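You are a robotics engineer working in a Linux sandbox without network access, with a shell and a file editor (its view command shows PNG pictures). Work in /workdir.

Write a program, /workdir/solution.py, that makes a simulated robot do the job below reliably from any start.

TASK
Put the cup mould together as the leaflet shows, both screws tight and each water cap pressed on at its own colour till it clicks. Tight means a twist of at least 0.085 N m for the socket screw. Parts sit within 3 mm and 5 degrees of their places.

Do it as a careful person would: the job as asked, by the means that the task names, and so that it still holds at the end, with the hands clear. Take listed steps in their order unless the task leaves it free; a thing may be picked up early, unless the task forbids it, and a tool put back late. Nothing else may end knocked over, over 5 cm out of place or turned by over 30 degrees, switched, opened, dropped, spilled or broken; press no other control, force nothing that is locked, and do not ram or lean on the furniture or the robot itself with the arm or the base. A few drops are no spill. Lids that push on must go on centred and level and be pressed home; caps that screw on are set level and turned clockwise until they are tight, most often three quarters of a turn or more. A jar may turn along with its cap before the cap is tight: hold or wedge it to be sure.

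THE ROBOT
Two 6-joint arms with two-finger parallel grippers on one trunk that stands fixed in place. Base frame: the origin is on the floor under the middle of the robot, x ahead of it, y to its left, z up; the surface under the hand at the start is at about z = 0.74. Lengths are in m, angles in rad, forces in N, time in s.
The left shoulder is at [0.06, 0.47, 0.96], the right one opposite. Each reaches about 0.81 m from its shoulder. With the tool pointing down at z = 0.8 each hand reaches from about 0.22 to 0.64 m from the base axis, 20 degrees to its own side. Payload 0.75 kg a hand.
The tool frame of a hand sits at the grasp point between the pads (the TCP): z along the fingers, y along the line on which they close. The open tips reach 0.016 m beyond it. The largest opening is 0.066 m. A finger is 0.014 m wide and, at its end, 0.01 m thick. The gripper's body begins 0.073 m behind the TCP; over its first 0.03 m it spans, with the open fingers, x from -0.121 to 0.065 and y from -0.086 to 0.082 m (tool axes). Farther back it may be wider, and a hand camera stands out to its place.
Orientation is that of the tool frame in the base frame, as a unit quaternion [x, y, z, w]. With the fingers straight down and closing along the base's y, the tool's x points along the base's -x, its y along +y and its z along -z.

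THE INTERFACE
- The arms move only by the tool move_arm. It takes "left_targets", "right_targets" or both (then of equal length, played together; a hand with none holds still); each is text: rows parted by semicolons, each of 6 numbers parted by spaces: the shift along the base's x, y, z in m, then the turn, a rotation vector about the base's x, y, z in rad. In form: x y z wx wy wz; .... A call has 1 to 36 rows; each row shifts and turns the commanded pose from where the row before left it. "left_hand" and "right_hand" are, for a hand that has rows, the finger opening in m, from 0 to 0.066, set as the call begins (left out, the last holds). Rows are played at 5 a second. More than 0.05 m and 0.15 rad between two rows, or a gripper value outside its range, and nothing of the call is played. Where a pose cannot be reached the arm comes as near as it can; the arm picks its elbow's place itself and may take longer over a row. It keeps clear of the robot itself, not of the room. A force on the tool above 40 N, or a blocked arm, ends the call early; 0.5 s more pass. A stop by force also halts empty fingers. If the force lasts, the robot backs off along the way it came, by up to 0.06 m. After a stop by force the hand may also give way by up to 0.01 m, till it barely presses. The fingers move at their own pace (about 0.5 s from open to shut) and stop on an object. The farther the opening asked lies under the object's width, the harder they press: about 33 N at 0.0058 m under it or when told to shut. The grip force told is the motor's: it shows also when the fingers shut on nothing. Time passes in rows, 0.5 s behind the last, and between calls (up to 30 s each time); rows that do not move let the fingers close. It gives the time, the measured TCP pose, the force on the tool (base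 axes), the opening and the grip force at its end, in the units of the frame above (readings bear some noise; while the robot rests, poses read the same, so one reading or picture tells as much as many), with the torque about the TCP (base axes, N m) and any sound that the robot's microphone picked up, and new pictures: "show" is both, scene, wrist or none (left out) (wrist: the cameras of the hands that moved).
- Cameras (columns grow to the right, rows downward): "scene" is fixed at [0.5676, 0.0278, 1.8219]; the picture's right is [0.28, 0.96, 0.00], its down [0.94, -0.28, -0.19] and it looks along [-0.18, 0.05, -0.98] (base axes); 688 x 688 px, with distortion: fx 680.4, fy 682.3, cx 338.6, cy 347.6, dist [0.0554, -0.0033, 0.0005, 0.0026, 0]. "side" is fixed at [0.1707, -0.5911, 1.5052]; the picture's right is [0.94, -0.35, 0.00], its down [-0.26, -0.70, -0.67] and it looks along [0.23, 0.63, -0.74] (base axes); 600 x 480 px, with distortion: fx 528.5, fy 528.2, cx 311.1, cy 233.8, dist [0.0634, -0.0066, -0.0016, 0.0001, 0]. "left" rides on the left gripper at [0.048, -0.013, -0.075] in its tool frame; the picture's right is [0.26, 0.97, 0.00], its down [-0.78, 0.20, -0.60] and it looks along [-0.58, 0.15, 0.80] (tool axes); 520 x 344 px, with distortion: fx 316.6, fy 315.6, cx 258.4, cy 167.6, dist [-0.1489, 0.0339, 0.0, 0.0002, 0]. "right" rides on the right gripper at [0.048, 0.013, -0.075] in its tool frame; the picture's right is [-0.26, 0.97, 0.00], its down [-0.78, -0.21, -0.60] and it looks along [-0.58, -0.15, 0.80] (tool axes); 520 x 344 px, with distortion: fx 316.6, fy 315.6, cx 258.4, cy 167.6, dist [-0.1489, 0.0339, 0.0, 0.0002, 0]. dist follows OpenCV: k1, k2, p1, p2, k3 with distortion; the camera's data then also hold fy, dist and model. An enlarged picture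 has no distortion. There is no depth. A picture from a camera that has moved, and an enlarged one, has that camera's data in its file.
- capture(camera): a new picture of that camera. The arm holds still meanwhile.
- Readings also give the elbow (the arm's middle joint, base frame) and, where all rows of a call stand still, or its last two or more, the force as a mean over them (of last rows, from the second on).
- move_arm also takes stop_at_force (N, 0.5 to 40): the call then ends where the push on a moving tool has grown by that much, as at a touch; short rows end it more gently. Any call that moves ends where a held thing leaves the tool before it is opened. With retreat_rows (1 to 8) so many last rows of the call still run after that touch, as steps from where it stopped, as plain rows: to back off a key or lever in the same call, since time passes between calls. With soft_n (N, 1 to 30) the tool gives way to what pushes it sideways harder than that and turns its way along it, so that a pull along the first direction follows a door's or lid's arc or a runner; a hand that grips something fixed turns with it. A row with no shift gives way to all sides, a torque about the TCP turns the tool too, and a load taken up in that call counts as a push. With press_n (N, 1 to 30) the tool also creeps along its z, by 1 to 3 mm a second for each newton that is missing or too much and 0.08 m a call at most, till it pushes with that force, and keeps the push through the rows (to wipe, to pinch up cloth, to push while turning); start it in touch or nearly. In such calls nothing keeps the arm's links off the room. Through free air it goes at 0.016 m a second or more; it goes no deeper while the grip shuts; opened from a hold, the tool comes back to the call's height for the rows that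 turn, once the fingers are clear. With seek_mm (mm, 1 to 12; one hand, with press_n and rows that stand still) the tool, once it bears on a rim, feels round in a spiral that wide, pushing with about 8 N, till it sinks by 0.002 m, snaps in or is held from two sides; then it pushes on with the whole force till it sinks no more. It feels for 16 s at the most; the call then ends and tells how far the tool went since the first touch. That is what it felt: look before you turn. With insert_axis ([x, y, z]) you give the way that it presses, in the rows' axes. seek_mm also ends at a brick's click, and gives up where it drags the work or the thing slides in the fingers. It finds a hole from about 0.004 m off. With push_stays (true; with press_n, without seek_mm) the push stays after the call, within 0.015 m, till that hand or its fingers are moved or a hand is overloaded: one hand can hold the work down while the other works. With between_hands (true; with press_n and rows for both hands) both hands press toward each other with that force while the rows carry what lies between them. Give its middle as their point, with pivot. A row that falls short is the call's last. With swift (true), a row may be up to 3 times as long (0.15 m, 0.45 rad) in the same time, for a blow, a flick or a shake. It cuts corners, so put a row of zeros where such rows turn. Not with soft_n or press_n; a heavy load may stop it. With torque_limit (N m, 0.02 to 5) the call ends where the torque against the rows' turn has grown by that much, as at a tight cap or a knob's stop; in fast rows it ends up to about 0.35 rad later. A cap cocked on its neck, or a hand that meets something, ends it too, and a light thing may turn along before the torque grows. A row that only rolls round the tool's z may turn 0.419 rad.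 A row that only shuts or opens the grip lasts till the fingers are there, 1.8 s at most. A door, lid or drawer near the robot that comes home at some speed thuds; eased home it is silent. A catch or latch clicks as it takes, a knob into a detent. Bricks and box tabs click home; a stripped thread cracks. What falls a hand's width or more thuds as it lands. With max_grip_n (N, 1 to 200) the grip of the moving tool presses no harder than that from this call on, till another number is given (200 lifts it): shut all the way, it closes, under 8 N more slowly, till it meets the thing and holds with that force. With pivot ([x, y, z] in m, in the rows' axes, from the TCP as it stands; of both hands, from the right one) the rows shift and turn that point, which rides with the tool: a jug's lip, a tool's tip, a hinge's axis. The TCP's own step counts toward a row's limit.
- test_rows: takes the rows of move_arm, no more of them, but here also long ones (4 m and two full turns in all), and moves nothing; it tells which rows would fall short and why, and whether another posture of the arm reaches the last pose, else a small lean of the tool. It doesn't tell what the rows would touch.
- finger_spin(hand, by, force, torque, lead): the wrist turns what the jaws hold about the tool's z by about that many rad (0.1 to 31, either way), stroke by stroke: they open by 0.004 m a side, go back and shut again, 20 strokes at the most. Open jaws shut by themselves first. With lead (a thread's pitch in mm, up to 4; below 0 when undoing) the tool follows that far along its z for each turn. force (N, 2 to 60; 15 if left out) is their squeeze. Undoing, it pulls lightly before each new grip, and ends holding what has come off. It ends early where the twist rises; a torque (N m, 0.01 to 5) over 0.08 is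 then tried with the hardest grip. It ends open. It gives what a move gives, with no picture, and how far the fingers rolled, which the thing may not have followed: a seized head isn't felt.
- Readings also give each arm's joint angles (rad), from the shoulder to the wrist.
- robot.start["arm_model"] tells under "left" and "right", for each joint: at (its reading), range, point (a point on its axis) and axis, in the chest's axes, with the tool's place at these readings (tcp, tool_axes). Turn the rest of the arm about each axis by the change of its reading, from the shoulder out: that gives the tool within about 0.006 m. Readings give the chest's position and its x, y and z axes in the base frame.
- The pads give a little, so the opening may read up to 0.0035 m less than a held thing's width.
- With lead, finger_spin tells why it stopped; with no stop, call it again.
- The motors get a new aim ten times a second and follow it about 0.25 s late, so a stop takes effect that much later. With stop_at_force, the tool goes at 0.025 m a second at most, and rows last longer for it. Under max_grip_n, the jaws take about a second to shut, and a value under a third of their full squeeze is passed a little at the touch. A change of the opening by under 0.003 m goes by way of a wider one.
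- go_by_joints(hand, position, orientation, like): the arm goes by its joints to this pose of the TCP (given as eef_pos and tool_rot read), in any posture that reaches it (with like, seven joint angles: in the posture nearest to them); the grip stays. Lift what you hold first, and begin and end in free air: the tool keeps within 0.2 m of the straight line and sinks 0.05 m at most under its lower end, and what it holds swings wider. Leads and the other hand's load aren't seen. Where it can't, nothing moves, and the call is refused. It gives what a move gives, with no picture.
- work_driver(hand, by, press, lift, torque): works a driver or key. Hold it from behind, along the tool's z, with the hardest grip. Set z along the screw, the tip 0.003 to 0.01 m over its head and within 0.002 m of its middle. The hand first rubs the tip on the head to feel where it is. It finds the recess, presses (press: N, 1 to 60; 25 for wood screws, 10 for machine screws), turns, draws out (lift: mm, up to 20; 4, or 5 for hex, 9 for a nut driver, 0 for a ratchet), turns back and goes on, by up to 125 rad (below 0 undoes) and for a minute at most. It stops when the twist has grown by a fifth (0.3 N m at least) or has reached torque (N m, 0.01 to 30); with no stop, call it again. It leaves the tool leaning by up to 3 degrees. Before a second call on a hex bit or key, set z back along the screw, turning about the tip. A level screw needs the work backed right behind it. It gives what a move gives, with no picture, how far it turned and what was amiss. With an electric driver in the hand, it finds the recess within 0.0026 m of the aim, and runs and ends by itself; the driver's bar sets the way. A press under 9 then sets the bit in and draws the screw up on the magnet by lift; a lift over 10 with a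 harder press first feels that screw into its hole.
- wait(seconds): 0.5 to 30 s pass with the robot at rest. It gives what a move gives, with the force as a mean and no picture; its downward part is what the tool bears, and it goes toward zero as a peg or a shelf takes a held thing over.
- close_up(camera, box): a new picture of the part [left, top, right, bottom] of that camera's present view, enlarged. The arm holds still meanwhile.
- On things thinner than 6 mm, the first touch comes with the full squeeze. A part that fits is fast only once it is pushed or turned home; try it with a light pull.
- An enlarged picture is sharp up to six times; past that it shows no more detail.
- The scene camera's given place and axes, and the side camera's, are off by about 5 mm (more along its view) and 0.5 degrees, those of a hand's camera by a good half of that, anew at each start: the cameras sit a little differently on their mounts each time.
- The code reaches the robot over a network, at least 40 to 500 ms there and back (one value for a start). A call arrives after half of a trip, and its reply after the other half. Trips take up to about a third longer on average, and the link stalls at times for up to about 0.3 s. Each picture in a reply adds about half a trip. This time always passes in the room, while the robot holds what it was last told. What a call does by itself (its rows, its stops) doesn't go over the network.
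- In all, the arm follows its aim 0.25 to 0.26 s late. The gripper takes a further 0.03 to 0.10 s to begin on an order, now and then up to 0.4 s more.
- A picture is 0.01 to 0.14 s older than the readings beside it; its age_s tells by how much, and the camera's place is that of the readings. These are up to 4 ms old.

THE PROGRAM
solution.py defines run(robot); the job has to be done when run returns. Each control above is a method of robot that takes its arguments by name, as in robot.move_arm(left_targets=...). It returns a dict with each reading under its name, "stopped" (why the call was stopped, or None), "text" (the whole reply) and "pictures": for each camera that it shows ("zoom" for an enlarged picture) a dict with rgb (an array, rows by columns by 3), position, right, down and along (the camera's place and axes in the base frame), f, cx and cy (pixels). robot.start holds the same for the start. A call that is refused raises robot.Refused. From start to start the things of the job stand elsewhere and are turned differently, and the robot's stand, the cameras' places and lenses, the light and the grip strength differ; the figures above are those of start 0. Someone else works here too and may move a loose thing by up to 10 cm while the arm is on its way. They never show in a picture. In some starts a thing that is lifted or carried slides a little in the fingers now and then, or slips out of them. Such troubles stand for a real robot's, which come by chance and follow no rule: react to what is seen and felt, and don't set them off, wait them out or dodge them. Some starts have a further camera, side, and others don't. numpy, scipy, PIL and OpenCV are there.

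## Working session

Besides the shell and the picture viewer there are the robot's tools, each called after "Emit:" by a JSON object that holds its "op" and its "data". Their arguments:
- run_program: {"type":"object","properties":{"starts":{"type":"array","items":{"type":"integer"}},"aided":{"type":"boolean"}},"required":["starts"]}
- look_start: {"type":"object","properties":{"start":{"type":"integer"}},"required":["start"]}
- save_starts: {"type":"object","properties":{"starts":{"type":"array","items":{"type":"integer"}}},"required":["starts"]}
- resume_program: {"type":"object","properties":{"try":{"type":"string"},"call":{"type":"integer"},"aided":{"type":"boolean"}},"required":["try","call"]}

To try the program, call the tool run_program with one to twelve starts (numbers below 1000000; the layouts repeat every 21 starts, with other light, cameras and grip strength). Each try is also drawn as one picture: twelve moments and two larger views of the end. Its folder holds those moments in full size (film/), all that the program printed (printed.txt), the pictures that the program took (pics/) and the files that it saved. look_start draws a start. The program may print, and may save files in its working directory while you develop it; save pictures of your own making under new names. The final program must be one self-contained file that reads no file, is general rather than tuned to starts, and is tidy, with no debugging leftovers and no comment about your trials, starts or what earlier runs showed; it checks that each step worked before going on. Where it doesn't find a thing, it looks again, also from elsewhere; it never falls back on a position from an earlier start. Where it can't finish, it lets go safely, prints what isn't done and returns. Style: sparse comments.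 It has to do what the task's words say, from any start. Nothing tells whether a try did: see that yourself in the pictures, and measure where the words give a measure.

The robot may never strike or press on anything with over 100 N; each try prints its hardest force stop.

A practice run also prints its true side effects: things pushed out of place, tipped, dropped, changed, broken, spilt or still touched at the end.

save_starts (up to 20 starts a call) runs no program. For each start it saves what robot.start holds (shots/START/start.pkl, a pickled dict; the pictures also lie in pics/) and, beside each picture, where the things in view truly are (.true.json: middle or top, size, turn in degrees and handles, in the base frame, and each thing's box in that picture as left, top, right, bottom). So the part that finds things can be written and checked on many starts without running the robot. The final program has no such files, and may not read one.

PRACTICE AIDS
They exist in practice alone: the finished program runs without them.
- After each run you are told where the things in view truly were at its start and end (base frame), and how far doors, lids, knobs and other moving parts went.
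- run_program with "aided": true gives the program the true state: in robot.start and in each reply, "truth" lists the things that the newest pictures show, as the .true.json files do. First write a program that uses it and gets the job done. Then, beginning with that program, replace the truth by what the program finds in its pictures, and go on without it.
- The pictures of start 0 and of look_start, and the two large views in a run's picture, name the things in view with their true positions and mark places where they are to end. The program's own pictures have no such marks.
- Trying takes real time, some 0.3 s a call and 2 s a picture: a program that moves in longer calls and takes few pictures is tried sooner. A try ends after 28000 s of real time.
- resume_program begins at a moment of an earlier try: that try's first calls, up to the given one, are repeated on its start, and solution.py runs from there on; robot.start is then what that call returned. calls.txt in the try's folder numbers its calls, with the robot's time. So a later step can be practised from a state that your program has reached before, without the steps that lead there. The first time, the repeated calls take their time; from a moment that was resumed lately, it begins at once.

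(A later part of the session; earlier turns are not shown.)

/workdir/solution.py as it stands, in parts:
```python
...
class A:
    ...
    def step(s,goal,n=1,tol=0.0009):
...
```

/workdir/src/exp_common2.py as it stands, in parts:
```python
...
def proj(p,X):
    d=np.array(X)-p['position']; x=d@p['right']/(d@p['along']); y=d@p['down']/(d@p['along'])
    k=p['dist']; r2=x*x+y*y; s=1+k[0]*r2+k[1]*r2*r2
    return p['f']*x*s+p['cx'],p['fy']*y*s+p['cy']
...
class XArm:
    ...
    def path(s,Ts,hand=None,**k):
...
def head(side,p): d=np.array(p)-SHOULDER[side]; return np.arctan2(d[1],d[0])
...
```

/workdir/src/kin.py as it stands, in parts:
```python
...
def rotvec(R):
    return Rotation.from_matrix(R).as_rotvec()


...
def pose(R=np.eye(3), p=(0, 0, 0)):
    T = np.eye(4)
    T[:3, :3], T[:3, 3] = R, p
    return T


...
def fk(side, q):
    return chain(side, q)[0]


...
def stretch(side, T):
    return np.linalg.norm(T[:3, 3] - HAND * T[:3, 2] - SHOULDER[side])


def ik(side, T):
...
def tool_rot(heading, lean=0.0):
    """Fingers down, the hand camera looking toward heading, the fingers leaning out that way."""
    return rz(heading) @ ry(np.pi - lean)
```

```bash
cd /workdir; cat runs/007*/printed.txt
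```

```text
t: 1.9 | left_eef_pos: [0.324, 0.1415, 1.0549] | left_tool_rot: [0.001, 1.0, 0.006, -0.004] | left_contact_force: [1.4, -0.6, 0.2] | left_wrist_torque: [0.0, 0.03, 0.0] | left_gripper_width: 0.0662 | left_gripper_force: 0.0 | left_joint angles: [0.894, 0.225, 0.0, 1.295, 0.0, 1.637, 0.89] | left_elbow: [0.1354, 0.3
abs lag [ -3.6  -8.3   6.6   3.  -14.7  -9. ] 1.9
[ -4.4  -3.6 -15.4] [ -3.9  -0.9 -11.6] [-1.6 -2.7 -6.9] [ 0.5 -0.4 -1.5] [ 0.5 -0.   0.2]  [-1.3  0.1 -0.5  2.4 -1.  -1.6]
   down [-1.6 -1.5 -6.2] [-1.6  0.4 -2.3] [-0.7  0.5 -0.8] [-0.4  0.5  0.7] [ 0.  -0.6 -1.3] 
[ 0.2 -0.6  1.5] [-0.2 -0.3 -0.3] [-0.4 -0.1 -2.7] [0.5 0.8 1.3] [0.3 0.7 2.2]  [ 0.2 -2.6 -2.7  0.9  1.6  0.3]
   down [-1.3 -0.9 -0.7] [-1.6 -1.2 -1.5] [0.3 0.3 0.5] [ 0.4 -0.4  0.1] [-0.2 -0.4  0.4] 
[ 1.5 -0.   0.9] [ 0.  -0.1  2.2] [0.6 0.6 0.8] [ 0.2 -0.2 -1.5] [-0.2 -0.  -2. ]  [-1.3  4.1 -0.5  5.9 -0.1 -7.2]
   down [-0.  -1.1 -1.9] [-0.3  0.7 -0.6] [ 0.4 -1.3  0.1] [ 0.2 -0.2  1.3] [0.  0.  0.2] 
[1.3 1.4 6.1] [ 0.9 -0.4  0.2] [-0.9  0.1  0.2] [-1.  -0.3  0.7] [0.7 0.  0.3]  [-0.8 -0.7  1.4 -0.9 -5.2  1. ]
   down [ 0.1 -0.4 -0.4] [ 0.1 -0.6 -1.3] [-0.3 -0.7  0. ] [ 1.  -0.1  0.4] [-0.5  0.7  0.2] 
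[-0.4 -0.8 -1.1] [ 0.3  0.3 -0. ] [ 0.2 -0.7 -0.4] [ 0.2 -0.5  0.2] [ 0.3 -0.5 -0. ]  [-0.4 -0.3  0.3 -3.5 -0.1  2.4]
   down [-0.9 -0.4 -0.5] [-1.5 -0.5 -2. ] [ 0.7 -0.2  0.3] [ 1.  -0.1  1.1] [0.7 0.4 0.5] 
[-1.6  0.9 -0.9] [-0.2  1.1 -0.6] [0.3 0.2 1.1] [-0.7  0.2 -0.8] [-0.5  0.1 -1.7]  [ 0.6  1.1  5.  -1.2 -7.7 -3.3]
   down [1.2 0.4 0.4] [-0.9 -0.2  0.7] [-2.  -0.2 -2.5] [-0.2  0.1  0.7] [-0.  -0.9  0.6] 
[0.7 2.4 3.4] [-0.3  0.  -0.1] [-0.4 -0.7 -1.2] [-0.5  0.6  0.4] [ 0.5 -0.4  1.5]  [-2.  -2.9 -0.4  3.   1.3 -9. ]
   down [ 0.  -0.4 -0.8] [0.2 0.3 0.2] [-0.  -0.1 -0.6] [-0.2 -0.1  0.3] [-1.1 -1.1 -2.6] 
[-1.   1.9 -0.1] [-0.4  0.7  0.2] [1.2 0.2 0.3] [1.  0.1 0.2] [ 0.4 -0.4 -0.1]  [-2.2  1.2 -2.3  4.5  2.7 -6.1]
   down [ 0.  -1.8 -0.4] [-0.3 -0.1 -0.2] [ 0.   0.2 -1. ] [-0.2 -0.3 -0.1] [-0.7  0.7  1.2] 
[ 3.6 -6.2  3.2  0.   1.6  4. ] [ -3.8 -34.6 -15.9   0.7 -10.4  -0.3]
t: 85.8 | left_eef_pos: [0.3237, 0.142, 1.0554] | left_tool_rot: [0.001, 1.0, 0.005, -0.004] | left_contact_force: [-0.8, -0.4, -0.7] | left_wrist_torque: [0.01, 0.01, 0.03] | left_gripper_width: 0.0662 | left_gripper_force: 0.1 | left_joint angles: [0.894, 0.222, 0.0, 1.297, 0.0, 1.637, 0.89] | left_elbow: [0.1372
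abs lag [ 1.7 -6.   0.3  0.7 -6.6  1.9] 85.8
t: 87.8 | left_eef_pos: [0.3236, 0.1419, 1.0554] | left_tool_rot: [0.001, 1.0, 0.005, -0.004] | left_contact_force: [0.5, 0.6, 1.1] | left_wrist_torque: [0.01, -0.01, -0.05] | left_gripper_width: 0.0662 | left_gripper_force: 0.0 | left_joint angles: [0.894, 0.222, 0.0, 1.297, 0.0, 1.637, 0.89] | left_elbow: [0.1372
abs lag [ -3.1 -14.1   2.9   3.    2.8  -0.1] 87.8
t: 89.6 | left_eef_pos: [0.448, 0.1197, 0.8973] | left_tool_rot: [0.35, 0.921, -0.061, 0.157] | left_contact_force: [0.1, -1.3, 1.9] | left_wrist_torque: [0.08, 0.18, 0.03] | left_gripper_width: 0.0662 | left_gripper_force: 0.0 | left_joint angles: [0.733, 0.44, 0.0, 1.543, 0.002, 0.82, 0.005] | left_elbow: [0.1941
abs lag [ 1.6 -5.3  2.6  2.  -8.7  5. ] 89.6
[ -3.9   2.5 -10.2] [-2.5  3.4 -5.9] [-1.8  0.6 -1.5] [ 1.3 -0.1  1.4] [-2.6 -0.1 -9.2]  [-2.9 17.7  2.2 -1.5 -3.  -3.2]
   down [-1.3 -1.  -1. ] [-0.8  0.9 -4. ] [1.1 0.4 0.1] [ 0.2 -0.  -1. ] [-1.   1.  -1.8] 
[-0.6  1.   1. ] [0.5 0.6 1.7] [ 0.2 -0.3  0.4] [-0.4 -0.9 -0.6] [-0.7  1.1 -1.5]  [0.5 2.2 0.5 1.2 4.7 1.1]
   down [0.9 1.  0.4] [-0.5 -0.5 -0.2] [-0.3 -0.6 -0.4] [0.1 0.3 0.7] [-0.   0.7 -1.4] 
[-0.8  0.9 -1.2] [ 0.1  0.8 -1.8] [ 0.9 -2.7  1.9] [ 0.6  0.8 -0.3] [-0.1  0.9 -0.5]  [ 2.3 -0.6  2.5 -4.5 -0.4 -3. ]
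   down [0.7 0.1 0.5] [0.5 0.5 0.2] [-0.4 -0.4 -0.1] [-0.1 -0.7  0.1] [ 0.9  0.8 -0.1] 
[-0.  -0.7 -0.5] [-0.1 -1.2  0.6] [ 0.  -0.5  0.4] [-0.8 -1.3  1.5] [ 1.1 -0.3  1.7]  [ 2.2 -0.6 -4.4 -3.8  2.3  6.5]
   down [-0.9  1.2 -2. ] [ 1.1 -1.2  0.4] [ 0.9 -1.1  0.7] [-0.5 -1.   0.1] [-0.9 -0.7  1. ] 
[ 0.1  0.2 -2. ] [-0.2  0.4 -0.8] [-0.3  0.2 -0.1] [-0.5  0.3 -0. ] [-0.5 -0.2 -1.1]  [-1.4  1.4  1.3  3.  -1.2 -3.1]
   down [-0.6 -0.5 -1.3] [ 0.1 -0.  -0.2] [-0.1  0.1  1.1] [-0.  -0.1 -0.6] [-0.3  0.1 -1.1] 
[ 0.  -0.2  0.9] [-0.6 -0.3  0.4] [-1.1 -0.1 -0.8] [1.2 0.5 0.1] [ 0.3 -1.1  1.3]  [ 0.3 -0.3 -3.4 -6.6  1.8  7. ]
   down [-0.7  0.3 -0.3] [-0.5 -0.6  0.1] [1.  0.7 0.4] [ 0.4 -0.8 -0.2] [-0.9  1.1 -2.3] 
[-0.6  0.3  0.1] [ 0.1  0.7 -0.7] [-0.4 -0.4 -1.1] [-0.8 -0.4 -0.6] [0.6 0.7 1. ]  [  0.3  -5.4   8.4   6.9 -10.7  -6.2]
   down [-0.2  0.9  0.6] [-0.7 -0.4  1.5] [-0.3 -1.2  0.2] [-0.2 -0.2  0.7] [-0.2  0.8 -0.8] 
[ 0.2  0.9 -0.4] [ 0.7  0.5 -0.6] [-0.1 -0.8 -1.6] [-0.1  0.8 -1.6] [-0.8  0.1 -0.2]  [-1.   0.9 -1.8  0.8  5.6 -1.2]
   down [ 1.7 -0.9  1.3] [ 0.3  0.7 -1.2] [-1.3 -0.  -0.3] [ 0.2 -0.3  0.8] [ 0.5  0.6 -0.7] 
[ 3.1 -8.3  1.1  4.1 -8.4  0.3] [ -3.9 -38.7  -9.5  -3.5  -6.9  -1.9]
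t: 174.0 | left_eef_pos: [0.4914, 0.0652, 0.8595] | left_tool_rot: [0.376, 0.914, -0.057, 0.141] | left_contact_force: [-0.4, -0.4, 2.5] | left_wrist_torque: [0.07, 0.14, 0.03] | left_gripper_width: 0.0662 | left_gripper_force: 0.1 | left_joint angles: [0.75, 0.738, 0.0, 1.141, 0.009, 0.956, -0.035] | left_elbow: [
abs lag [-4.2 -9.   1.8  3.8 -7.7 -1.5] 174.0
t: 176.3 | left_eef_pos: [0.2517, 0.4498, 1.0484] | left_tool_rot: [0.001, 1.0, 0.001, -0.004] | left_contact_force: [3.6, -0.2, 2.2] | left_wrist_torque: [0.02, -0.17, 0.01] | left_gripper_width: 0.0662 | left_gripper_force: 0.0 | left_joint angles: [0.106, -0.548, 0.0, 2.115, 0.0, 1.583, 0.105] | left_elbow: [-0.
abs lag [  1.1 -12.1   2.9   0.    0.8   0.1] 176.3
```

```bash
cd /workdir && python - <<'E'
import pickle,numpy as np,cv2
np.set_printoptions(precision=2,suppress=True,linewidth=160)
ims=[]
for i in range(20):
    s=pickle.load(open(f'shots/{i}/start.pkl','rb')); P=s['pictures']
    print(i,*[(c,np.array(P[c]['position']).round(2).tolist(),P[c]['rgb'].shape[:2],round(P[c]['f'])) for c in P if c in('scene','side')],np.array(s['left_eef_pos']).round(2),np.array(s['right_eef_pos']).round(2))
    ims.append(cv2.resize(P['scene']['rgb'],(344,344),interpolation=cv2.INTER_AREA))
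cv2.imwrite('my/z.png',np.vstack([np.hstack(ims[i:i+5]) for i in range(0,20,5)])[...,::-1])
print(s['pictures']['scene'].keys()); print(s.keys()); print(s['arm_model']['left'])
E
```

```text
0 ('scene', [0.57, 0.03, 1.82], (688, 688), 680) ('side', [0.17, -0.59, 1.51], (480, 600), 528) [0.35 0.22 0.98] [ 0.28 -0.06  1.06]
1 ('scene', [0.55, 0.11, 1.78], (688, 688), 582) ('side', [0.1, -0.68, 1.34], (480, 600), 631) [0.37 0.2  1.03] [ 0.28 -0.09  1.05]
2 ('scene', [0.04, -0.15, 1.79], (688, 688), 602) ('side', [-0.05, -1.06, 1.65], (480, 600), 652) [0.28 0.09 1.06] [ 0.36 -0.21  1.  ]
3 ('scene', [0.77, -0.46, 1.61], (688, 688), 587) ('side', [-0.03, -0.7, 1.87], (480, 600), 652) [0.36 0.21 1.05] [ 0.33 -0.13  1.06]
4 ('scene', [0.07, -0.03, 2.14], (688, 688), 919) ('side', [0.37, -0.76, 1.39], (480, 600), 511) [0.39 0.16 0.96] [ 0.36 -0.2   0.98]
5 ('scene', [0.0, 0.1, 2.17], (688, 688), 868) ('side', [0.26, -0.36, 1.71], (480, 600), 556) [0.41 0.38 1.  ] [ 0.29 -0.01  1.04]
6 ('scene', [0.75, -0.08, 1.75], (688, 688), 670) ('side', [0.2, -0.66, 1.41], (480, 600), 522) [0.37 0.19 0.99] [ 0.33 -0.12  1.02]
7 ('scene', [-0.2, 0.13, 2.13], (688, 688), 894) ('side', [0.62, -0.88, 1.79], (480, 600), 643) [0.36 0.22 0.98] [ 0.28 -0.08  1.07]
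8 ('scene', [0.34, 0.03, 1.79], (688, 688), 575) ('side', [0.17, 0.7, 1.42], (480, 600), 559) [0.35 0.23 1.05] [ 0.32 -0.14  1.05]
9 ('scene', [0.7, 0.01, 2.15], (688, 688), 894) ('side', [0.02, 0.8, 1.36], (480, 600), 560) [0.32 0.14 1.06] [ 0.28 -0.09  1.08]
10 ('scene', [0.28, 0.12, 1.79], (688, 688), 669) ('side', [0.01, -1.07, 1.67], (480, 600), 652) [0.28 0.07 1.05] [ 0.34 -0.24  1.05]
11 ('scene', [0.46, 0.27, 1.82], (688, 688), 614) ('side', [0.08, 0.74, 1.47], (480, 600), 540) [0.27 0.11 1.08] [ 0.32 -0.14  1.05]
12 ('scene', [0.09, -0.71, 1.41], (688, 688), 903) ('side', [-0.15, -1.3, 1.81], (480, 600), 652) [0.33 0.12 1.03] [ 0.32 -0.14  1.01]
13 ('scene', [0.32, 0.28, 1.85], (688, 688), 677) ('side', [0.22, -0.57, 1.45], (480, 600), 586) [0.37 0.37 1.04] [0.29 0.   1.05]
14 ('scene', [0.09, 0.08, 1.77], (688, 688), 592) ('side', [0.46, 0.67, 1.5], (480, 600), 474) [0.33 0.12 1.04] [ 0.39 -0.25  1.05]
15 ('scene', [0.03, 0.08, 1.78], (688, 688), 786) ('side', [0.04, -0.71, 1.37], (480, 600), 603) [0.31 0.17 1.05] [ 0.32 -0.15  1.02]
16 ('scene', [0.17, 0.17, 1.83], (688, 688), 638) ('side', [0.19, 1.15, 1.62], (480, 600), 652) [0.37 0.2  1.03] [ 0.33 -0.12  1.03]
17 ('scene', [0.07, -0.02, 1.8], (688, 688), 641) ('side', [0.78, -0.62, 1.45], (480, 600), 516) [0.33 0.12 1.03] [ 0.36 -0.21  1.  ]
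18 ('scene', [0.33, -0.15, 1.73], (688, 688), 560) ('side', [0.17, 0.83, 1.46], (480, 600), 522) [0.37 0.32 1.06] [ 0.35 -0.02  0.96]
19 ('scene', [0.6, -0.12, 1.85], (688, 688), 636) ('side', [-0.04, -0.65, 1.93], (480, 600), 652) [0.33 0.13 0.99] [ 0.31 -0.16  1.04]
dict_keys(['position', 'right', 'down', 'along', 'f', 'cx', 'cy', 'fy', 'dist', 'model', 'age_s', 'rgb'])
dict_keys(['stopped', 'text', 't', 'left_eef_pos', 'left_tool_rot', 'left_contact_force', 'left_wrist_torque', 'left_gripper_width', 'left_gripper_force', 'left_joint angles', 'left_elbow', 'right_eef_pos', 'right_tool_rot', 'right_contact_force', 'right_wrist_torque', 'right_gripper_width', 'right_gripper_force', 'right_joint angles', 'right_elbow', 'chest position', 'chest axes', 'pictures', 'arm_model'])
{'at': [0.90617, 0.29252, 0.0, 1.42332, -0.00052, 1.44217, 0.90042], 'range': [[-3.05433, 3.05433], [-1.81514, 1.22173], [0.0, 0.0], [0.03491, 3.10669], [-3.05433, 3.05433], [-1.8326, 2.19911], [-3.05433, 3.05433]], 'point': [[0.06, 0.47, -0.048], [0.06, 0.47, 0.0], [0.06, 0.47, 0.0], [0.1485, 0.357, 0.2701], [0.2706, 0.2012, 0.2412], [0.3316, 0.1233, 0.2267], [0.3306, 0.1247, 0.122]], 'axis': [[0.0, 0.0, -1.0], [0.7872, 0.6168, 0.0], [0.0, 0.0, 0.0], [0.7872, 0.6168, 0.0], [-0.6103, 0.7789, 0.1446], [0.7872, 0.6167, 0.0006], [0.0097, -0.0132, 0.9999]], 'slides': [False, False, False, False, False, False, False], 'tcp': [0.3298, 0.126, 0.027], 'tool_axes': [[-0.9999, 0.005, 0.0089], [0.0051, 0.9999, 0.0132], [-0.0089, 0.0132, -0.9999]]}
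```

View /workdir/my/z.png

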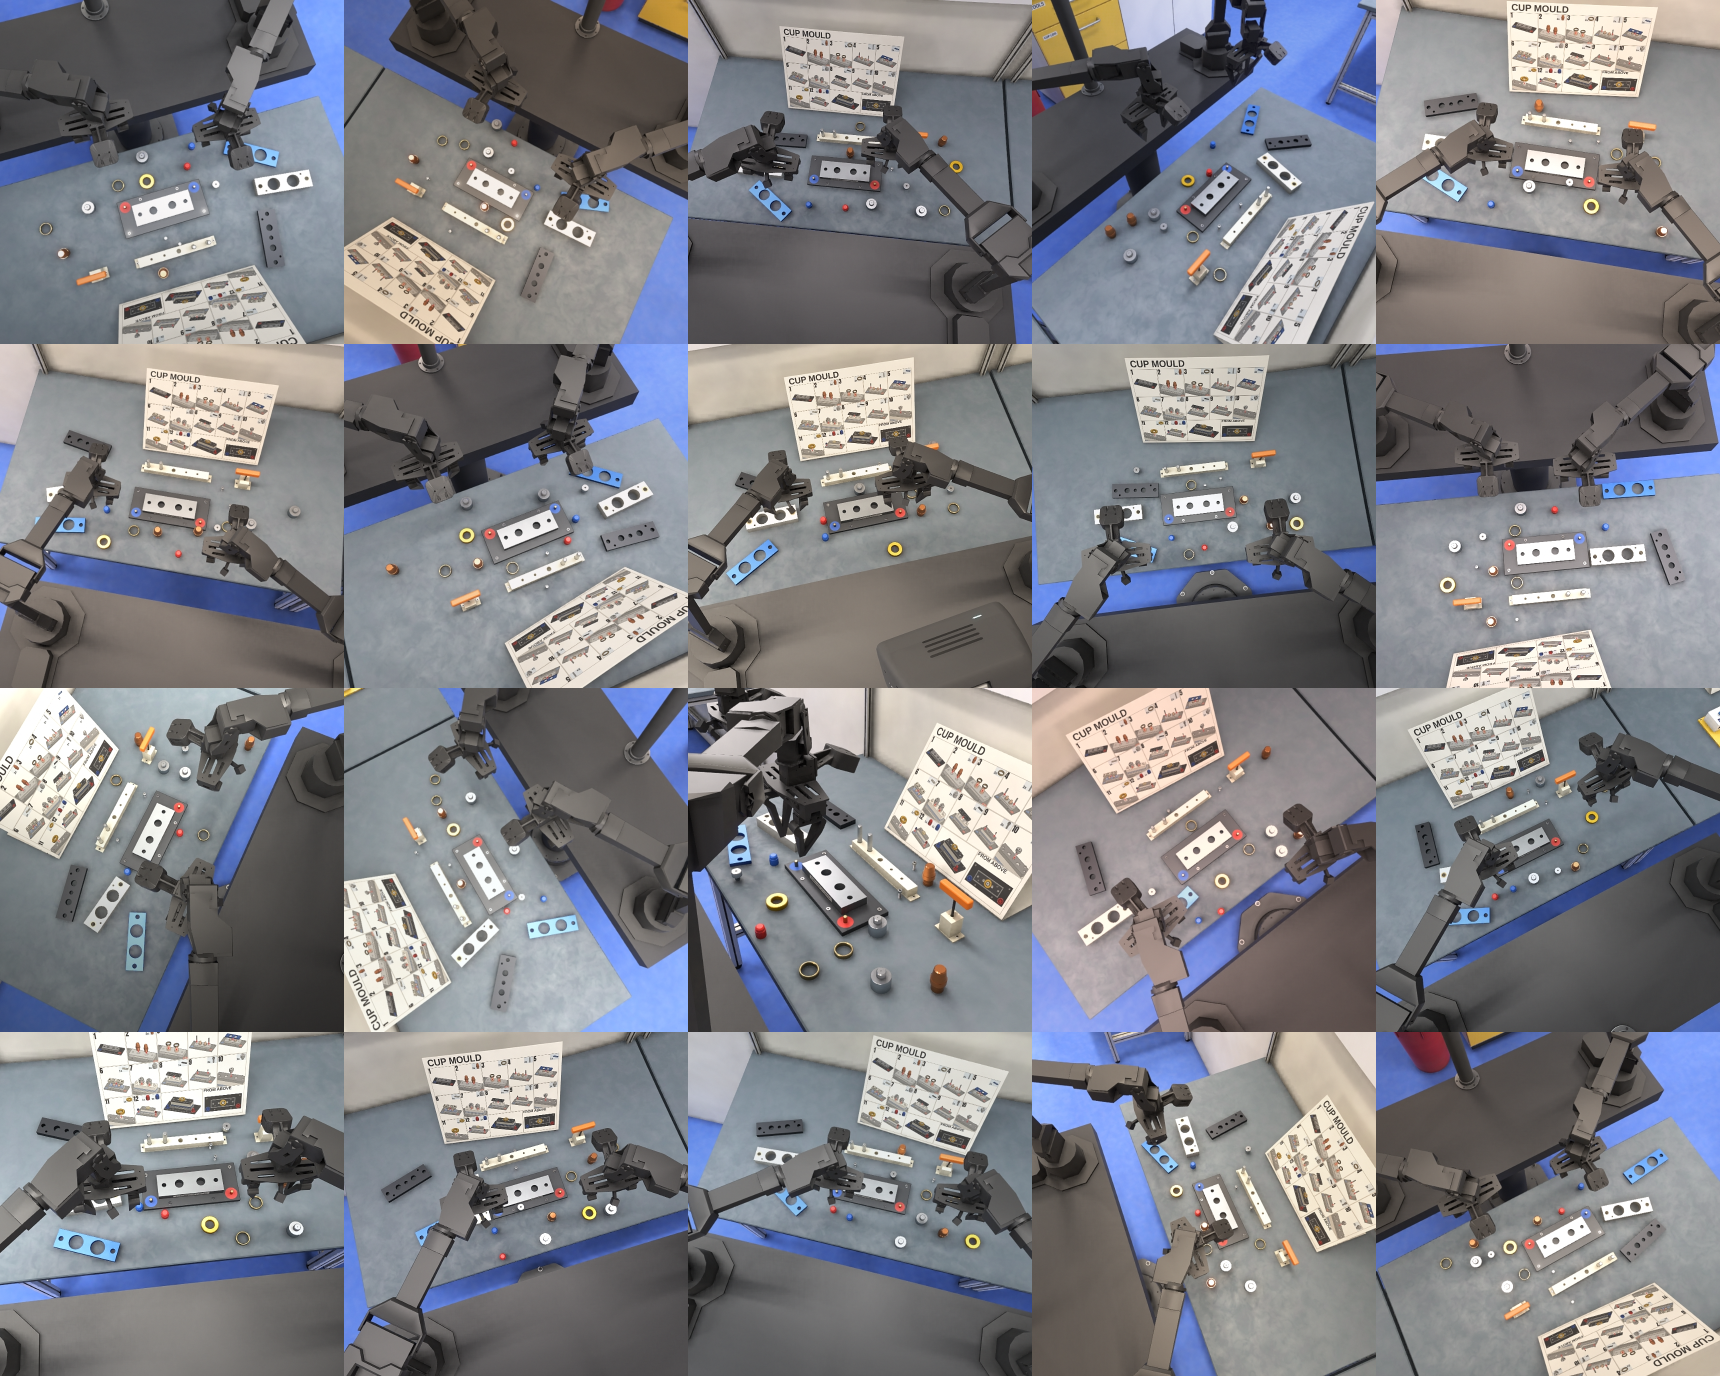

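```bash
cd /workdir && cat src/kin.py src/exp_common2.py > solution.py && cat >> solution.py <<'E'
import time
def run(robot):
    t0=time.time(); out={'start':robot.start,'tiles':[],'views':[]}
    arms={s:XArm(robot,s) for s in('left','right')}
    tr=[t for t in robot.start['truth'] if t['name']=='guide pillar']
    pl=max((t['centre'] for t in tr),key=lambda c:c[1]); M=np.array([pl[0]-0.137,pl[1]-0.097,0.772])
    def park(s):
        sg=1 if s=='left' else -1
        return pose(tool_rot(sg*0.9),[0.2,sg*0.66,1.0])
    def joint_go(a,T):
        q0,q1=ik(a.side,a.cmd),ik(a.side,T); n=2
        while True:
            Ts=[fk(a.side,q0+(q1-q0)*k/n) for k in range(n+1)]
            if all(np.linalg.norm((A-B)[:3,3])<.048 and np.linalg.norm(rotvec(A[:3,:3]@B[:3,:3].T))<.145 for A,B in zip(Ts,Ts[1:])): break
            n+=1
        return a.path(Ts[1:]+[T])
    for s,a in arms.items(): joint_go(a,park(s))
    print('parked',time.time()-t0)
    for cam in('scene','side'):
        if cam in robot.start['pictures']: out[cam]=robot.capture(camera=cam)['pictures'][cam]
    p=out['scene']; h,w=p['rgb'].shape[:2]
    pts=np.array([proj(p,[x,y,z]) for x in np.arange(.22,.77,.02) for y in np.arange(-.56,.62,.02) for z in(.74,.8)])
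    pts=pts[(pts>0).all(1)&(pts<(w,h)).all(1)]
    size=int(688*0.00058*p['f']/np.linalg.norm(np.array(p['position'])-M))
    lo,hi=pts.min(0),pts.max(0); n=np.ceil((hi-lo-20)/(size-20)).astype(int)
    for u in np.linspace(lo[0],hi[0]-size,n[0]):
        for v in np.linspace(lo[1],hi[1]-size,n[1]):
            if (((pts>(u+10,v+10))&(pts<(u+size-10,v+size-10))).all(1)).sum()>10:
                out['tiles'].append(robot.close_up(camera='scene',box=[int(u),int(v),int(u)+size,int(v)+size])['pictures']['zoom'])
    u,v=proj(p,M); size=int(size*0.8)
    out['mould']=robot.close_up(camera='scene',box=[int(u-size/2),int(v-size/2),int(u-size/2)+size,int(v-size/2)+size])['pictures']['zoom']
    print('tiles',len(out['tiles']),time.time()-t0)
    for s,a in arms.items():
        sg=1 if s=='left' else -1
        for target,dh,lean,dist in (([.45,sg*.3,.75],0,0,.28),(M,0,0,.26),(M,.6,.1,.2),(M,-.6,.1,.2),(M+[0,sg*.04,0],.3*sg,.45,.19),(M+[.05,sg*.06,0],0,.3,.18),([.42,sg*.33,.75],-.4*sg,.1,.22)):
            R=tool_rot(head(s,target)+dh,lean); cam=np.array([.048,-sg*.013,-.075]); d=np.array([-.47,sg*.12,.875])
            T=pose(R,np.array(target)-R@(cam+d*dist))
            if stretch(s,T)>.595: print('far',s,stretch(s,T)); continue
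            if abs(ik(s,T)[4])<.2: print('sing'); continue
            joint_go(a,T); r=robot.capture(camera=s); out['views'].append((s,a.cmd,{**a.last,'pictures':r['pictures']}))
        joint_go(a,park(s))
    print('done',time.time()-t0,list(r.keys()))
    out['M']=M
    pickle.dump(out,open('d.pkl','wb'))
E
```

```text
(no output)
```

Emit:
{"op": "run_program", "data": {"starts": [21,23,29,31,33,26], "aided": true}}

```text
start 21: the program ran to its end; ended at 50 s after 48 calls; force stops 0; side effects: none; picture: runs/008_start21/film.png
truly, at the start (base frame, m): blue stripper plate middle [0.368, 0.352, 0.745], turned -122.0 degrees; thick cavity plate middle [0.489, 0.409, 0.754], turned 83.0 degrees; black runner plate middle [0.637, 0.32, 0.747], turned -10.0 degrees; guide pillar middle [0.597, 0.13, 0.779], turned -90.0 degrees; copper core middle [0.644, -0.021, 0.767], turned -69.0 degrees; brass stripper ring middle [0.417, -0.333, 0.745], turned -136.0 degrees; steel cavity insert middle [0.394, -0.19, 0.76], turned -135.0 degrees; guide pillar middle [0.597, 0.085, 0.779], turned -90.0 degrees; copper core middle [0.505, -0.291, 0.767], turned -154.0 degrees; brass stripper ring middle [0.35, -0.086, 0.745], turned -11.0 degrees; steel cavity insert middle [0.285, 0.012, 0.76], turned -11.0 degrees; sprue bush middle [0.436, 0.209, 0.753], turned 20.0 degrees; wide locating ring middle [0.363, 0.005, 0.746], turned 149.0 degrees; socket screw middle [0.578, 0.049, 0.752], turned -61.0 degrees; socket screw middle [0.55, 0.013, 0.752], turned -140.0 degrees; blue water cap middle [0.294, 0.174, 0.753], turned 72.0 degrees
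truly, at the end (base frame, m): blue stripper plate middle [0.368, 0.352, 0.745], turned -122.0 degrees; thick cavity plate middle [0.489, 0.409, 0.754], turned 83.0 degrees; black runner plate middle [0.637, 0.32, 0.747], turned -10.0 degrees; guide pillar middle [0.597, 0.13, 0.779], turned -90.0 degrees; copper core middle [0.644, -0.021, 0.767], turned -69.0 degrees; brass stripper ring middle [0.417, -0.333, 0.745], turned -136.0 degrees; steel cavity insert middle [0.394, -0.19, 0.76], turned -135.0 degrees; guide pillar middle [0.597, 0.085, 0.779], turned -90.0 degrees; copper core middle [0.505, -0.291, 0.767], turned -154.0 degrees; brass stripper ring middle [0.35, -0.086, 0.745], turned -11.0 degrees; steel cavity insert middle [0.285, 0.012, 0.76], turned -11.0 degrees; sprue bush middle [0.436, 0.209, 0.753], turned 20.0 degrees; wide locating ring middle [0.363, 0.005, 0.746], turned 149.0 degrees; socket screw middle [0.578, 0.049, 0.752], turned -61.0 degrees; socket screw middle [0.55, 0.013, 0.752], turned -140.0 degrees; blue water cap middle [0.294, 0.174, 0.753], turned 72.0 degrees
parked 5.307393312454224
tiles 15 31.997543811798096
far right 0.5980821509225893
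done 62.8121337890625 ['stopped', 'text', 'taken', 'truth', 'pictures']

start 23: the program ran to its end; ended at 44 s after 45 calls; force stops 0; side effects: none; picture: runs/008_start23/film.png
truly, at the start (base frame, m): blue stripper plate middle [0.28, 0.188, 0.745], turned -126.0 degrees; thick cavity plate middle [0.395, 0.244, 0.754], turned -90.0 degrees; black runner plate middle [0.523, 0.18, 0.747], turned 91.0 degrees; guide pillar middle [0.547, 0.03, 0.779], turned -90.0 degrees; copper core middle [0.568, -0.422, 0.767], turned -38.0 degrees; brass stripper ring middle [0.305, -0.435, 0.745], turned 146.0 degrees; steel cavity insert middle [0.299, -0.175, 0.76], turned 26.0 degrees; guide pillar middle [0.547, -0.015, 0.779], turned -90.0 degrees; copper core middle [0.486, -0.08, 0.767], turned -149.0 degrees; brass stripper ring middle [0.611, -0.106, 0.745], turned 89.0 degrees; steel cavity insert middle [0.291, -0.35, 0.76], turned 79.0 degrees; sprue bush middle [0.378, -0.296, 0.753], turned -166.0 degrees; wide locating ring middle [0.476, -0.477, 0.746], turned -97.0 degrees; socket screw middle [0.441, -0.24, 0.752], turned -78.0 degrees; socket screw middle [0.499, -0.283, 0.752], turned -34.0 degrees; blue water cap middle [0.276, 0.046, 0.753], turned 91.0 degrees
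truly, at the end (base frame, m): blue stripper plate middle [0.28, 0.188, 0.745], turned -126.0 degrees; thick cavity plate middle [0.395, 0.244, 0.754], turned -90.0 degrees; black runner plate middle [0.523, 0.18, 0.747], turned 91.0 degrees; guide pillar middle [0.547, 0.03, 0.779], turned -90.0 degrees; copper core middle [0.568, -0.422, 0.767], turned -38.0 degrees; brass stripper ring middle [0.305, -0.435, 0.745], turned 146.0 degrees; steel cavity insert middle [0.299, -0.175, 0.76], turned 26.0 degrees; guide pillar middle [0.547, -0.015, 0.779], turned -90.0 degrees; copper core middle [0.486, -0.08, 0.767], turned -149.0 degrees; brass stripper ring middle [0.611, -0.106, 0.745], turned 89.0 degrees; steel cavity insert middle [0.291, -0.35, 0.76], turned 79.0 degrees; sprue bush middle [0.378, -0.296, 0.753], turned -166.0 degrees; wide locating ring middle [0.476, -0.477, 0.746], turned -97.0 degrees; socket screw middle [0.441, -0.24, 0.752], turned -78.0 degrees; socket screw middle [0.499, -0.283, 0.752], turned -34.0 degrees; blue water cap middle [0.276, 0.046, 0.753], turned 91.0 degrees
parked 3.7875492572784424
tiles 12 17.067710161209106
far left 0.5964476841845159
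done 40.34922933578491 ['stopped', 'text', 'taken', 'truth', 'pictures']

start 29: the program ran to its end; ended at 55 s after 38 calls; force stops 0; side effects: none; picture: runs/008_start29/film.png
truly, at the start (base frame, m): blue stripper plate middle [0.384, 0.284, 0.745], turned -115.0 degrees; thick cavity plate middle [0.51, 0.32, 0.754], turned -90.0 degrees; black runner plate middle [0.594, 0.254, 0.747], turned -95.0 degrees; guide pillar middle [0.647, 0.13, 0.779], turned -90.0 degrees; copper core middle [0.509, -0.136, 0.767], turned 97.0 degrees; brass stripper ring middle [0.591, 0.047, 0.745], turned 128.0 degrees; steel cavity insert middle [0.418, -0.083, 0.76], turned -14.0 degrees; guide pillar middle [0.647, 0.085, 0.779], turned -90.0 degrees; copper core middle [0.406, -0.219, 0.767], turned -159.0 degrees; brass stripper ring middle [0.339, 0.084, 0.745], turned -157.0 degrees; steel cavity insert middle [0.495, -0.32, 0.76], turned 143.0 degrees; sprue bush middle [0.666, 0.241, 0.753], turned -93.0 degrees; wide locating ring middle [0.404, -0.315, 0.746], turned 41.0 degrees; socket screw middle [0.6, -0.063, 0.752], turned 96.0 degrees; socket screw middle [0.581, -0.003, 0.752], turned 94.0 degrees; blue water cap middle [0.405, 0.139, 0.753], turned 119.0 degrees
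truly, at the end (base frame, m): blue stripper plate middle [0.384, 0.284, 0.745], turned -115.0 degrees; thick cavity plate middle [0.51, 0.32, 0.754], turned -90.0 degrees; black runner plate middle [0.594, 0.254, 0.747], turned -95.0 degrees; guide pillar middle [0.647, 0.13, 0.779], turned -90.0 degrees; copper core middle [0.509, -0.136, 0.767], turned 97.0 degrees; brass stripper ring middle [0.591, 0.047, 0.745], turned 128.0 degrees; steel cavity insert middle [0.418, -0.083, 0.76], turned -14.0 degrees; guide pillar middle [0.647, 0.085, 0.779], turned -90.0 degrees; copper core middle [0.406, -0.219, 0.767], turned -159.0 degrees; brass stripper ring middle [0.339, 0.084, 0.745], turned -157.0 degrees; steel cavity insert middle [0.495, -0.32, 0.76], turned 143.0 degrees; sprue bush middle [0.666, 0.241, 0.753], turned -93.0 degrees; wide locating ring middle [0.404, -0.315, 0.746], turned 41.0 degrees; socket screw middle [0.6, -0.063, 0.752], turned 96.0 degrees; socket screw middle [0.581, -0.003, 0.752], turned 94.0 degrees; blue water cap middle [0.405, 0.139, 0.753], turned 119.0 degrees
parked 4.614429950714111
tiles 9 26.47003197669983
far right 0.623017072173085
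far right 0.6162833035373235
far right 0.6297403089972989
done 56.083438873291016 ['stopped', 'text', 'taken', 'truth', 'pictures']

start 31: the program ran to its end; ended at 39 s after 35 calls; force stops 0; side effects: none; picture: runs/008_start31/film.png
truly, at the start (base frame, m): blue stripper plate middle [0.362, 0.208, 0.745], turned -67.0 degrees; thick cavity plate middle [0.49, 0.146, 0.754], turned -98.0 degrees; black runner plate middle [0.61, 0.163, 0.747], turned 103.0 degrees; guide pillar middle [0.597, -0.02, 0.779], turned -90.0 degrees; copper core middle [0.646, -0.386, 0.767], turned 70.0 degrees; brass stripper ring middle [0.656, -0.232, 0.745], turned 48.0 degrees; steel cavity insert middle [0.53, -0.337, 0.76], turned -35.0 degrees; guide pillar middle [0.597, -0.065, 0.779], turned -90.0 degrees; copper core middle [0.304, -0.527, 0.767], turned 166.0 degrees; brass stripper ring middle [0.313, -0.183, 0.745], turned 91.0 degrees; steel cavity insert middle [0.455, -0.346, 0.76], turned -56.0 degrees; sprue bush middle [0.492, -0.426, 0.753], turned 62.0 degrees; wide locating ring middle [0.297, -0.021, 0.746], turned -59.0 degrees; socket screw middle [0.554, -0.047, 0.752], turned -94.0 degrees; socket screw middle [0.545, -0.223, 0.752], turned 172.0 degrees; blue water cap middle [0.481, 0.029, 0.753], turned -98.0 degrees
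truly, at the end (base frame, m): blue stripper plate middle [0.362, 0.208, 0.745], turned -67.0 degrees; thick cavity plate middle [0.49, 0.146, 0.754], turned -98.0 degrees; black runner plate middle [0.61, 0.163, 0.747], turned 103.0 degrees; guide pillar middle [0.597, -0.02, 0.779], turned -90.0 degrees; copper core middle [0.646, -0.386, 0.767], turned 70.0 degrees; brass stripper ring middle [0.656, -0.232, 0.745], turned 48.0 degrees; steel cavity insert middle [0.53, -0.337, 0.76], turned -35.0 degrees; guide pillar middle [0.597, -0.065, 0.779], turned -90.0 degrees; copper core middle [0.304, -0.527, 0.767], turned 166.0 degrees; brass stripper ring middle [0.313, -0.183, 0.745], turned 91.0 degrees; steel cavity insert middle [0.455, -0.346, 0.76], turned -56.0 degrees; sprue bush middle [0.492, -0.426, 0.753], turned 62.0 degrees; wide locating ring middle [0.297, -0.021, 0.746], turned -59.0 degrees; socket screw middle [0.554, -0.047, 0.752], turned -94.0 degrees; socket screw middle [0.545, -0.223, 0.752], turned 172.0 degrees; blue water cap middle [0.481, 0.029, 0.753], turned -98.0 degrees
parked 4.367831707000732
tiles 6 20.875537872314453
far left 0.6572324684555212
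far left 0.6645659619096453
far left 0.6511530412741765
done 46.181761741638184 ['stopped', 'text', 'taken', 'truth', 'pictures']

start 33: the program ran to its end; ended at 65 s after 46 calls; force stops 0; side effects: none; picture: runs/008_start33/film.png
truly, at the start (base frame, m): blue stripper plate middle [0.342, 0.264, 0.745], turned 73.0 degrees; thick cavity plate middle [0.462, 0.247, 0.754], turned -79.0 degrees; black runner plate middle [0.623, 0.275, 0.747], turned -85.0 degrees; guide pillar middle [0.597, 0.08, 0.779], turned -90.0 degrees; copper core middle [0.481, -0.353, 0.767], turned 85.0 degrees; brass stripper ring middle [0.384, -0.191, 0.745], turned 77.0 degrees; steel cavity insert middle [0.471, -0.181, 0.76], turned -22.0 degrees; guide pillar middle [0.597, 0.035, 0.779], turned -90.0 degrees; copper core middle [0.657, -0.118, 0.767], turned 138.0 degrees; brass stripper ring middle [0.305, -0.198, 0.745], turned -114.0 degrees; steel cavity insert middle [0.399, -0.294, 0.76], turned -39.0 degrees; sprue bush middle [0.291, 0.134, 0.753], turned 134.0 degrees; wide locating ring middle [0.333, 0.006, 0.746], turned -166.0 degrees; socket screw middle [0.662, -0.06, 0.752], turned 62.0 degrees; socket screw middle [0.571, -0.123, 0.752], turned 136.0 degrees; blue water cap middle [0.389, 0.145, 0.753], turned -173.0 degrees
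truly, at the end (base frame, m): blue stripper plate middle [0.342, 0.264, 0.745], turned 73.0 degrees; thick cavity plate middle [0.462, 0.247, 0.754], turned -79.0 degrees; black runner plate middle [0.623, 0.275, 0.747], turned -85.0 degrees; guide pillar middle [0.597, 0.08, 0.779], turned -90.0 degrees; copper core middle [0.481, -0.353, 0.767], turned 85.0 degrees; brass stripper ring middle [0.384, -0.191, 0.745], turned 77.0 degrees; steel cavity insert middle [0.456, -0.273, 0.76], turned -24.0 degrees; guide pillar middle [0.597, 0.035, 0.779], turned -90.0 degrees; copper core middle [0.657, -0.118, 0.767], turned 138.0 degrees; brass stripper ring middle [0.305, -0.198, 0.745], turned -114.0 degrees; steel cavity insert middle [0.399, -0.294, 0.76], turned -39.0 degrees; sprue bush middle [0.291, 0.134, 0.753], turned 134.0 degrees; wide locating ring middle [0.333, 0.006, 0.746], turned -166.0 degrees; socket screw middle [0.662, -0.06, 0.752], turned 62.0 degrees; socket screw middle [0.571, -0.123, 0.752], turned 136.0 degrees; blue water cap middle [0.389, 0.145, 0.753], turned -173.0 degrees
parked 4.227628707885742
tiles 11 19.283282041549683
done 48.399219036102295 ['stopped', 'text', 'taken', 'truth', 'pictures']

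start 26: the program ran to its end; ended at 40 s after 31 calls; force stops 0; side effects: none; picture: runs/008_start26/film.png
truly, at the start (base frame, m): blue stripper plate middle [0.386, 0.541, 0.745], turned 99.0 degrees; thick cavity plate middle [0.504, 0.525, 0.754], turned 109.0 degrees; black runner plate middle [0.703, 0.518, 0.747], turned 79.0 degrees; guide pillar middle [0.647, 0.28, 0.779], turned -90.0 degrees; copper core middle [0.413, 0.205, 0.767], turned 102.0 degrees; brass stripper ring middle [0.409, 0.287, 0.745], turned -75.0 degrees; steel cavity insert middle [0.568, -0.244, 0.76], turned 109.0 degrees; guide pillar middle [0.647, 0.235, 0.779], turned -90.0 degrees; copper core middle [0.439, 0.071, 0.767], turned 117.0 degrees; brass stripper ring middle [0.478, -0.026, 0.745], turned -127.0 degrees; steel cavity insert middle [0.496, -0.101, 0.76], turned -112.0 degrees; sprue bush middle [0.464, 0.009, 0.753], turned 104.0 degrees; wide locating ring middle [0.352, 0.38, 0.746], turned 42.0 degrees; socket screw middle [0.612, 0.01, 0.752], turned -158.0 degrees; socket screw middle [0.552, -0.026, 0.752], turned 90.0 degrees; blue water cap middle [0.466, 0.394, 0.753], turned 55.0 degrees
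truly, at the end (base frame, m): blue stripper plate middle [0.386, 0.541, 0.745], turned 99.0 degrees; thick cavity plate middle [0.504, 0.525, 0.754], turned 109.0 degrees; black runner plate middle [0.703, 0.518, 0.747], turned 79.0 degrees; guide pillar middle [0.647, 0.28, 0.779], turned -90.0 degrees; copper core middle [0.413, 0.205, 0.767], turned 102.0 degrees; brass stripper ring middle [0.409, 0.287, 0.745], turned -75.0 degrees; steel cavity insert middle [0.568, -0.244, 0.76], turned 109.0 degrees; guide pillar middle [0.647, 0.235, 0.779], turned -90.0 degrees; copper core middle [0.439, 0.071, 0.767], turned 117.0 degrees; brass stripper ring middle [0.478, -0.026, 0.745], turned -127.0 degrees; steel cavity insert middle [0.496, -0.101, 0.76], turned -112.0 degrees; sprue bush middle [0.464, 0.009, 0.753], turned 104.0 degrees; wide locating ring middle [0.352, 0.38, 0.746], turned 42.0 degrees; socket screw middle [0.612, 0.01, 0.752], turned -158.0 degrees; socket screw middle [0.552, -0.026, 0.752], turned 90.0 degrees; blue water cap middle [0.466, 0.394, 0.753], turned 55.0 degrees
parked 4.380423545837402
tiles 6 23.599905252456665
far right 0.7375775932133015
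far right 0.732788788318664
far right 0.746111153467688
far right 0.6122176993359406
far right 0.6611550918911623
done 46.28020977973938 ['stopped', 'text', 'taken', 'truth', 'pictures']
```

```bash
cd /workdir; ls runs; tail -n 20 runs/0{08,09,1}*/printed.txt
```

```text
002_start4
003_start12
004_start9
005_start9
006_start9
007_start9
008_start21
008_start23
008_start26
008_start29
008_start31
008_start33
==> runs/008_start21/printed.txt <==
parked 5.307393312454224
tiles 15 31.997543811798096
far right 0.5980821509225893
done 62.8121337890625 ['stopped', 'text', 'taken', 'truth', 'pictures']

==> runs/008_start23/printed.txt <==
parked 3.7875492572784424
tiles 12 17.067710161209106
far left 0.5964476841845159
done 40.34922933578491 ['stopped', 'text', 'taken', 'truth', 'pictures']

==> runs/008_start26/printed.txt <==
parked 4.380423545837402
tiles 6 23.599905252456665
far right 0.7375775932133015
far right 0.732788788318664
far right 0.746111153467688
far right 0.6122176993359406
far right 0.6611550918911623
done 46.28020977973938 ['stopped', 'text', 'taken', 'truth', 'pictures']

==> runs/008_start29/printed.txt <==
parked 4.614429950714111
tiles 9 26.47003197669983
far right 0.623017072173085
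far right 0.6162833035373235
far right 0.6297403089972989
done 56.083438873291016 ['stopped', 'text', 'taken', 'truth', 'pictures']

==> runs/008_start31/printed.txt <==
parked 4.367831707000732
tiles 6 20.875537872314453
far left 0.6572324684555212
far left 0.6645659619096453
far left 0.6511530412741765
done 46.181761741638184 ['stopped', 'text', 'taken', 'truth', 'pictures']

==> runs/008_start33/printed.txt <==
parked 4.227628707885742
tiles 11 19.283282041549683
done 48.399219036102295 ['stopped', 'text', 'taken', 'truth', 'pictures']tail: cannot open 'runs/009*/printed.txt' for reading: No such file or directory
tail: cannot open 'runs/01*/printed.txt' for reading: No such file or directory
```

```bash
cd /workdir
python - <<'E'
import pickle,numpy as np,cv2
ims=[]
for i in (21,23,26,29,31,33):
    d=pickle.load(open(f'runs/008_start{i}/d.pkl','rb')); ims.append(cv2.resize(d['scene']['rgb'],(516,516),interpolation=cv2.INTER_AREA)); print(i,d['scene']['position'],d['scene']['f'],'side' in d,len(d['views']))
cv2.imwrite('my/z.png',np.vstack([np.hstack(ims[i:i+3]) for i in (0,3)])[...,::-1])
d=pickle.load(open(f'runs/008_start33/d.pkl','rb'))
ims=[r['pictures'][s]['rgb'] for s,c,r in d['views']][:12]
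cv2.imwrite('my/r.png',np.vstack([np.hstack(ims[i:i+3]) for i in (0,3,6,9)])[...,::-1])
E
```

```text
21 [0.2713 0.1727 1.8189] 622.1 True 13
23 [-0.1389 -0.2642  2.0908] 792.8 True 13
26 [0.2086 0.2013 1.8645] 642.6 True 9
29 [0.7421 0.1166 1.731 ] 643.0 True 11
31 [ 0.4966 -0.1093  2.1762] 896.0 True 11
33 [ 0.1386 -0.2896  2.1189] 822.7 True 14
```

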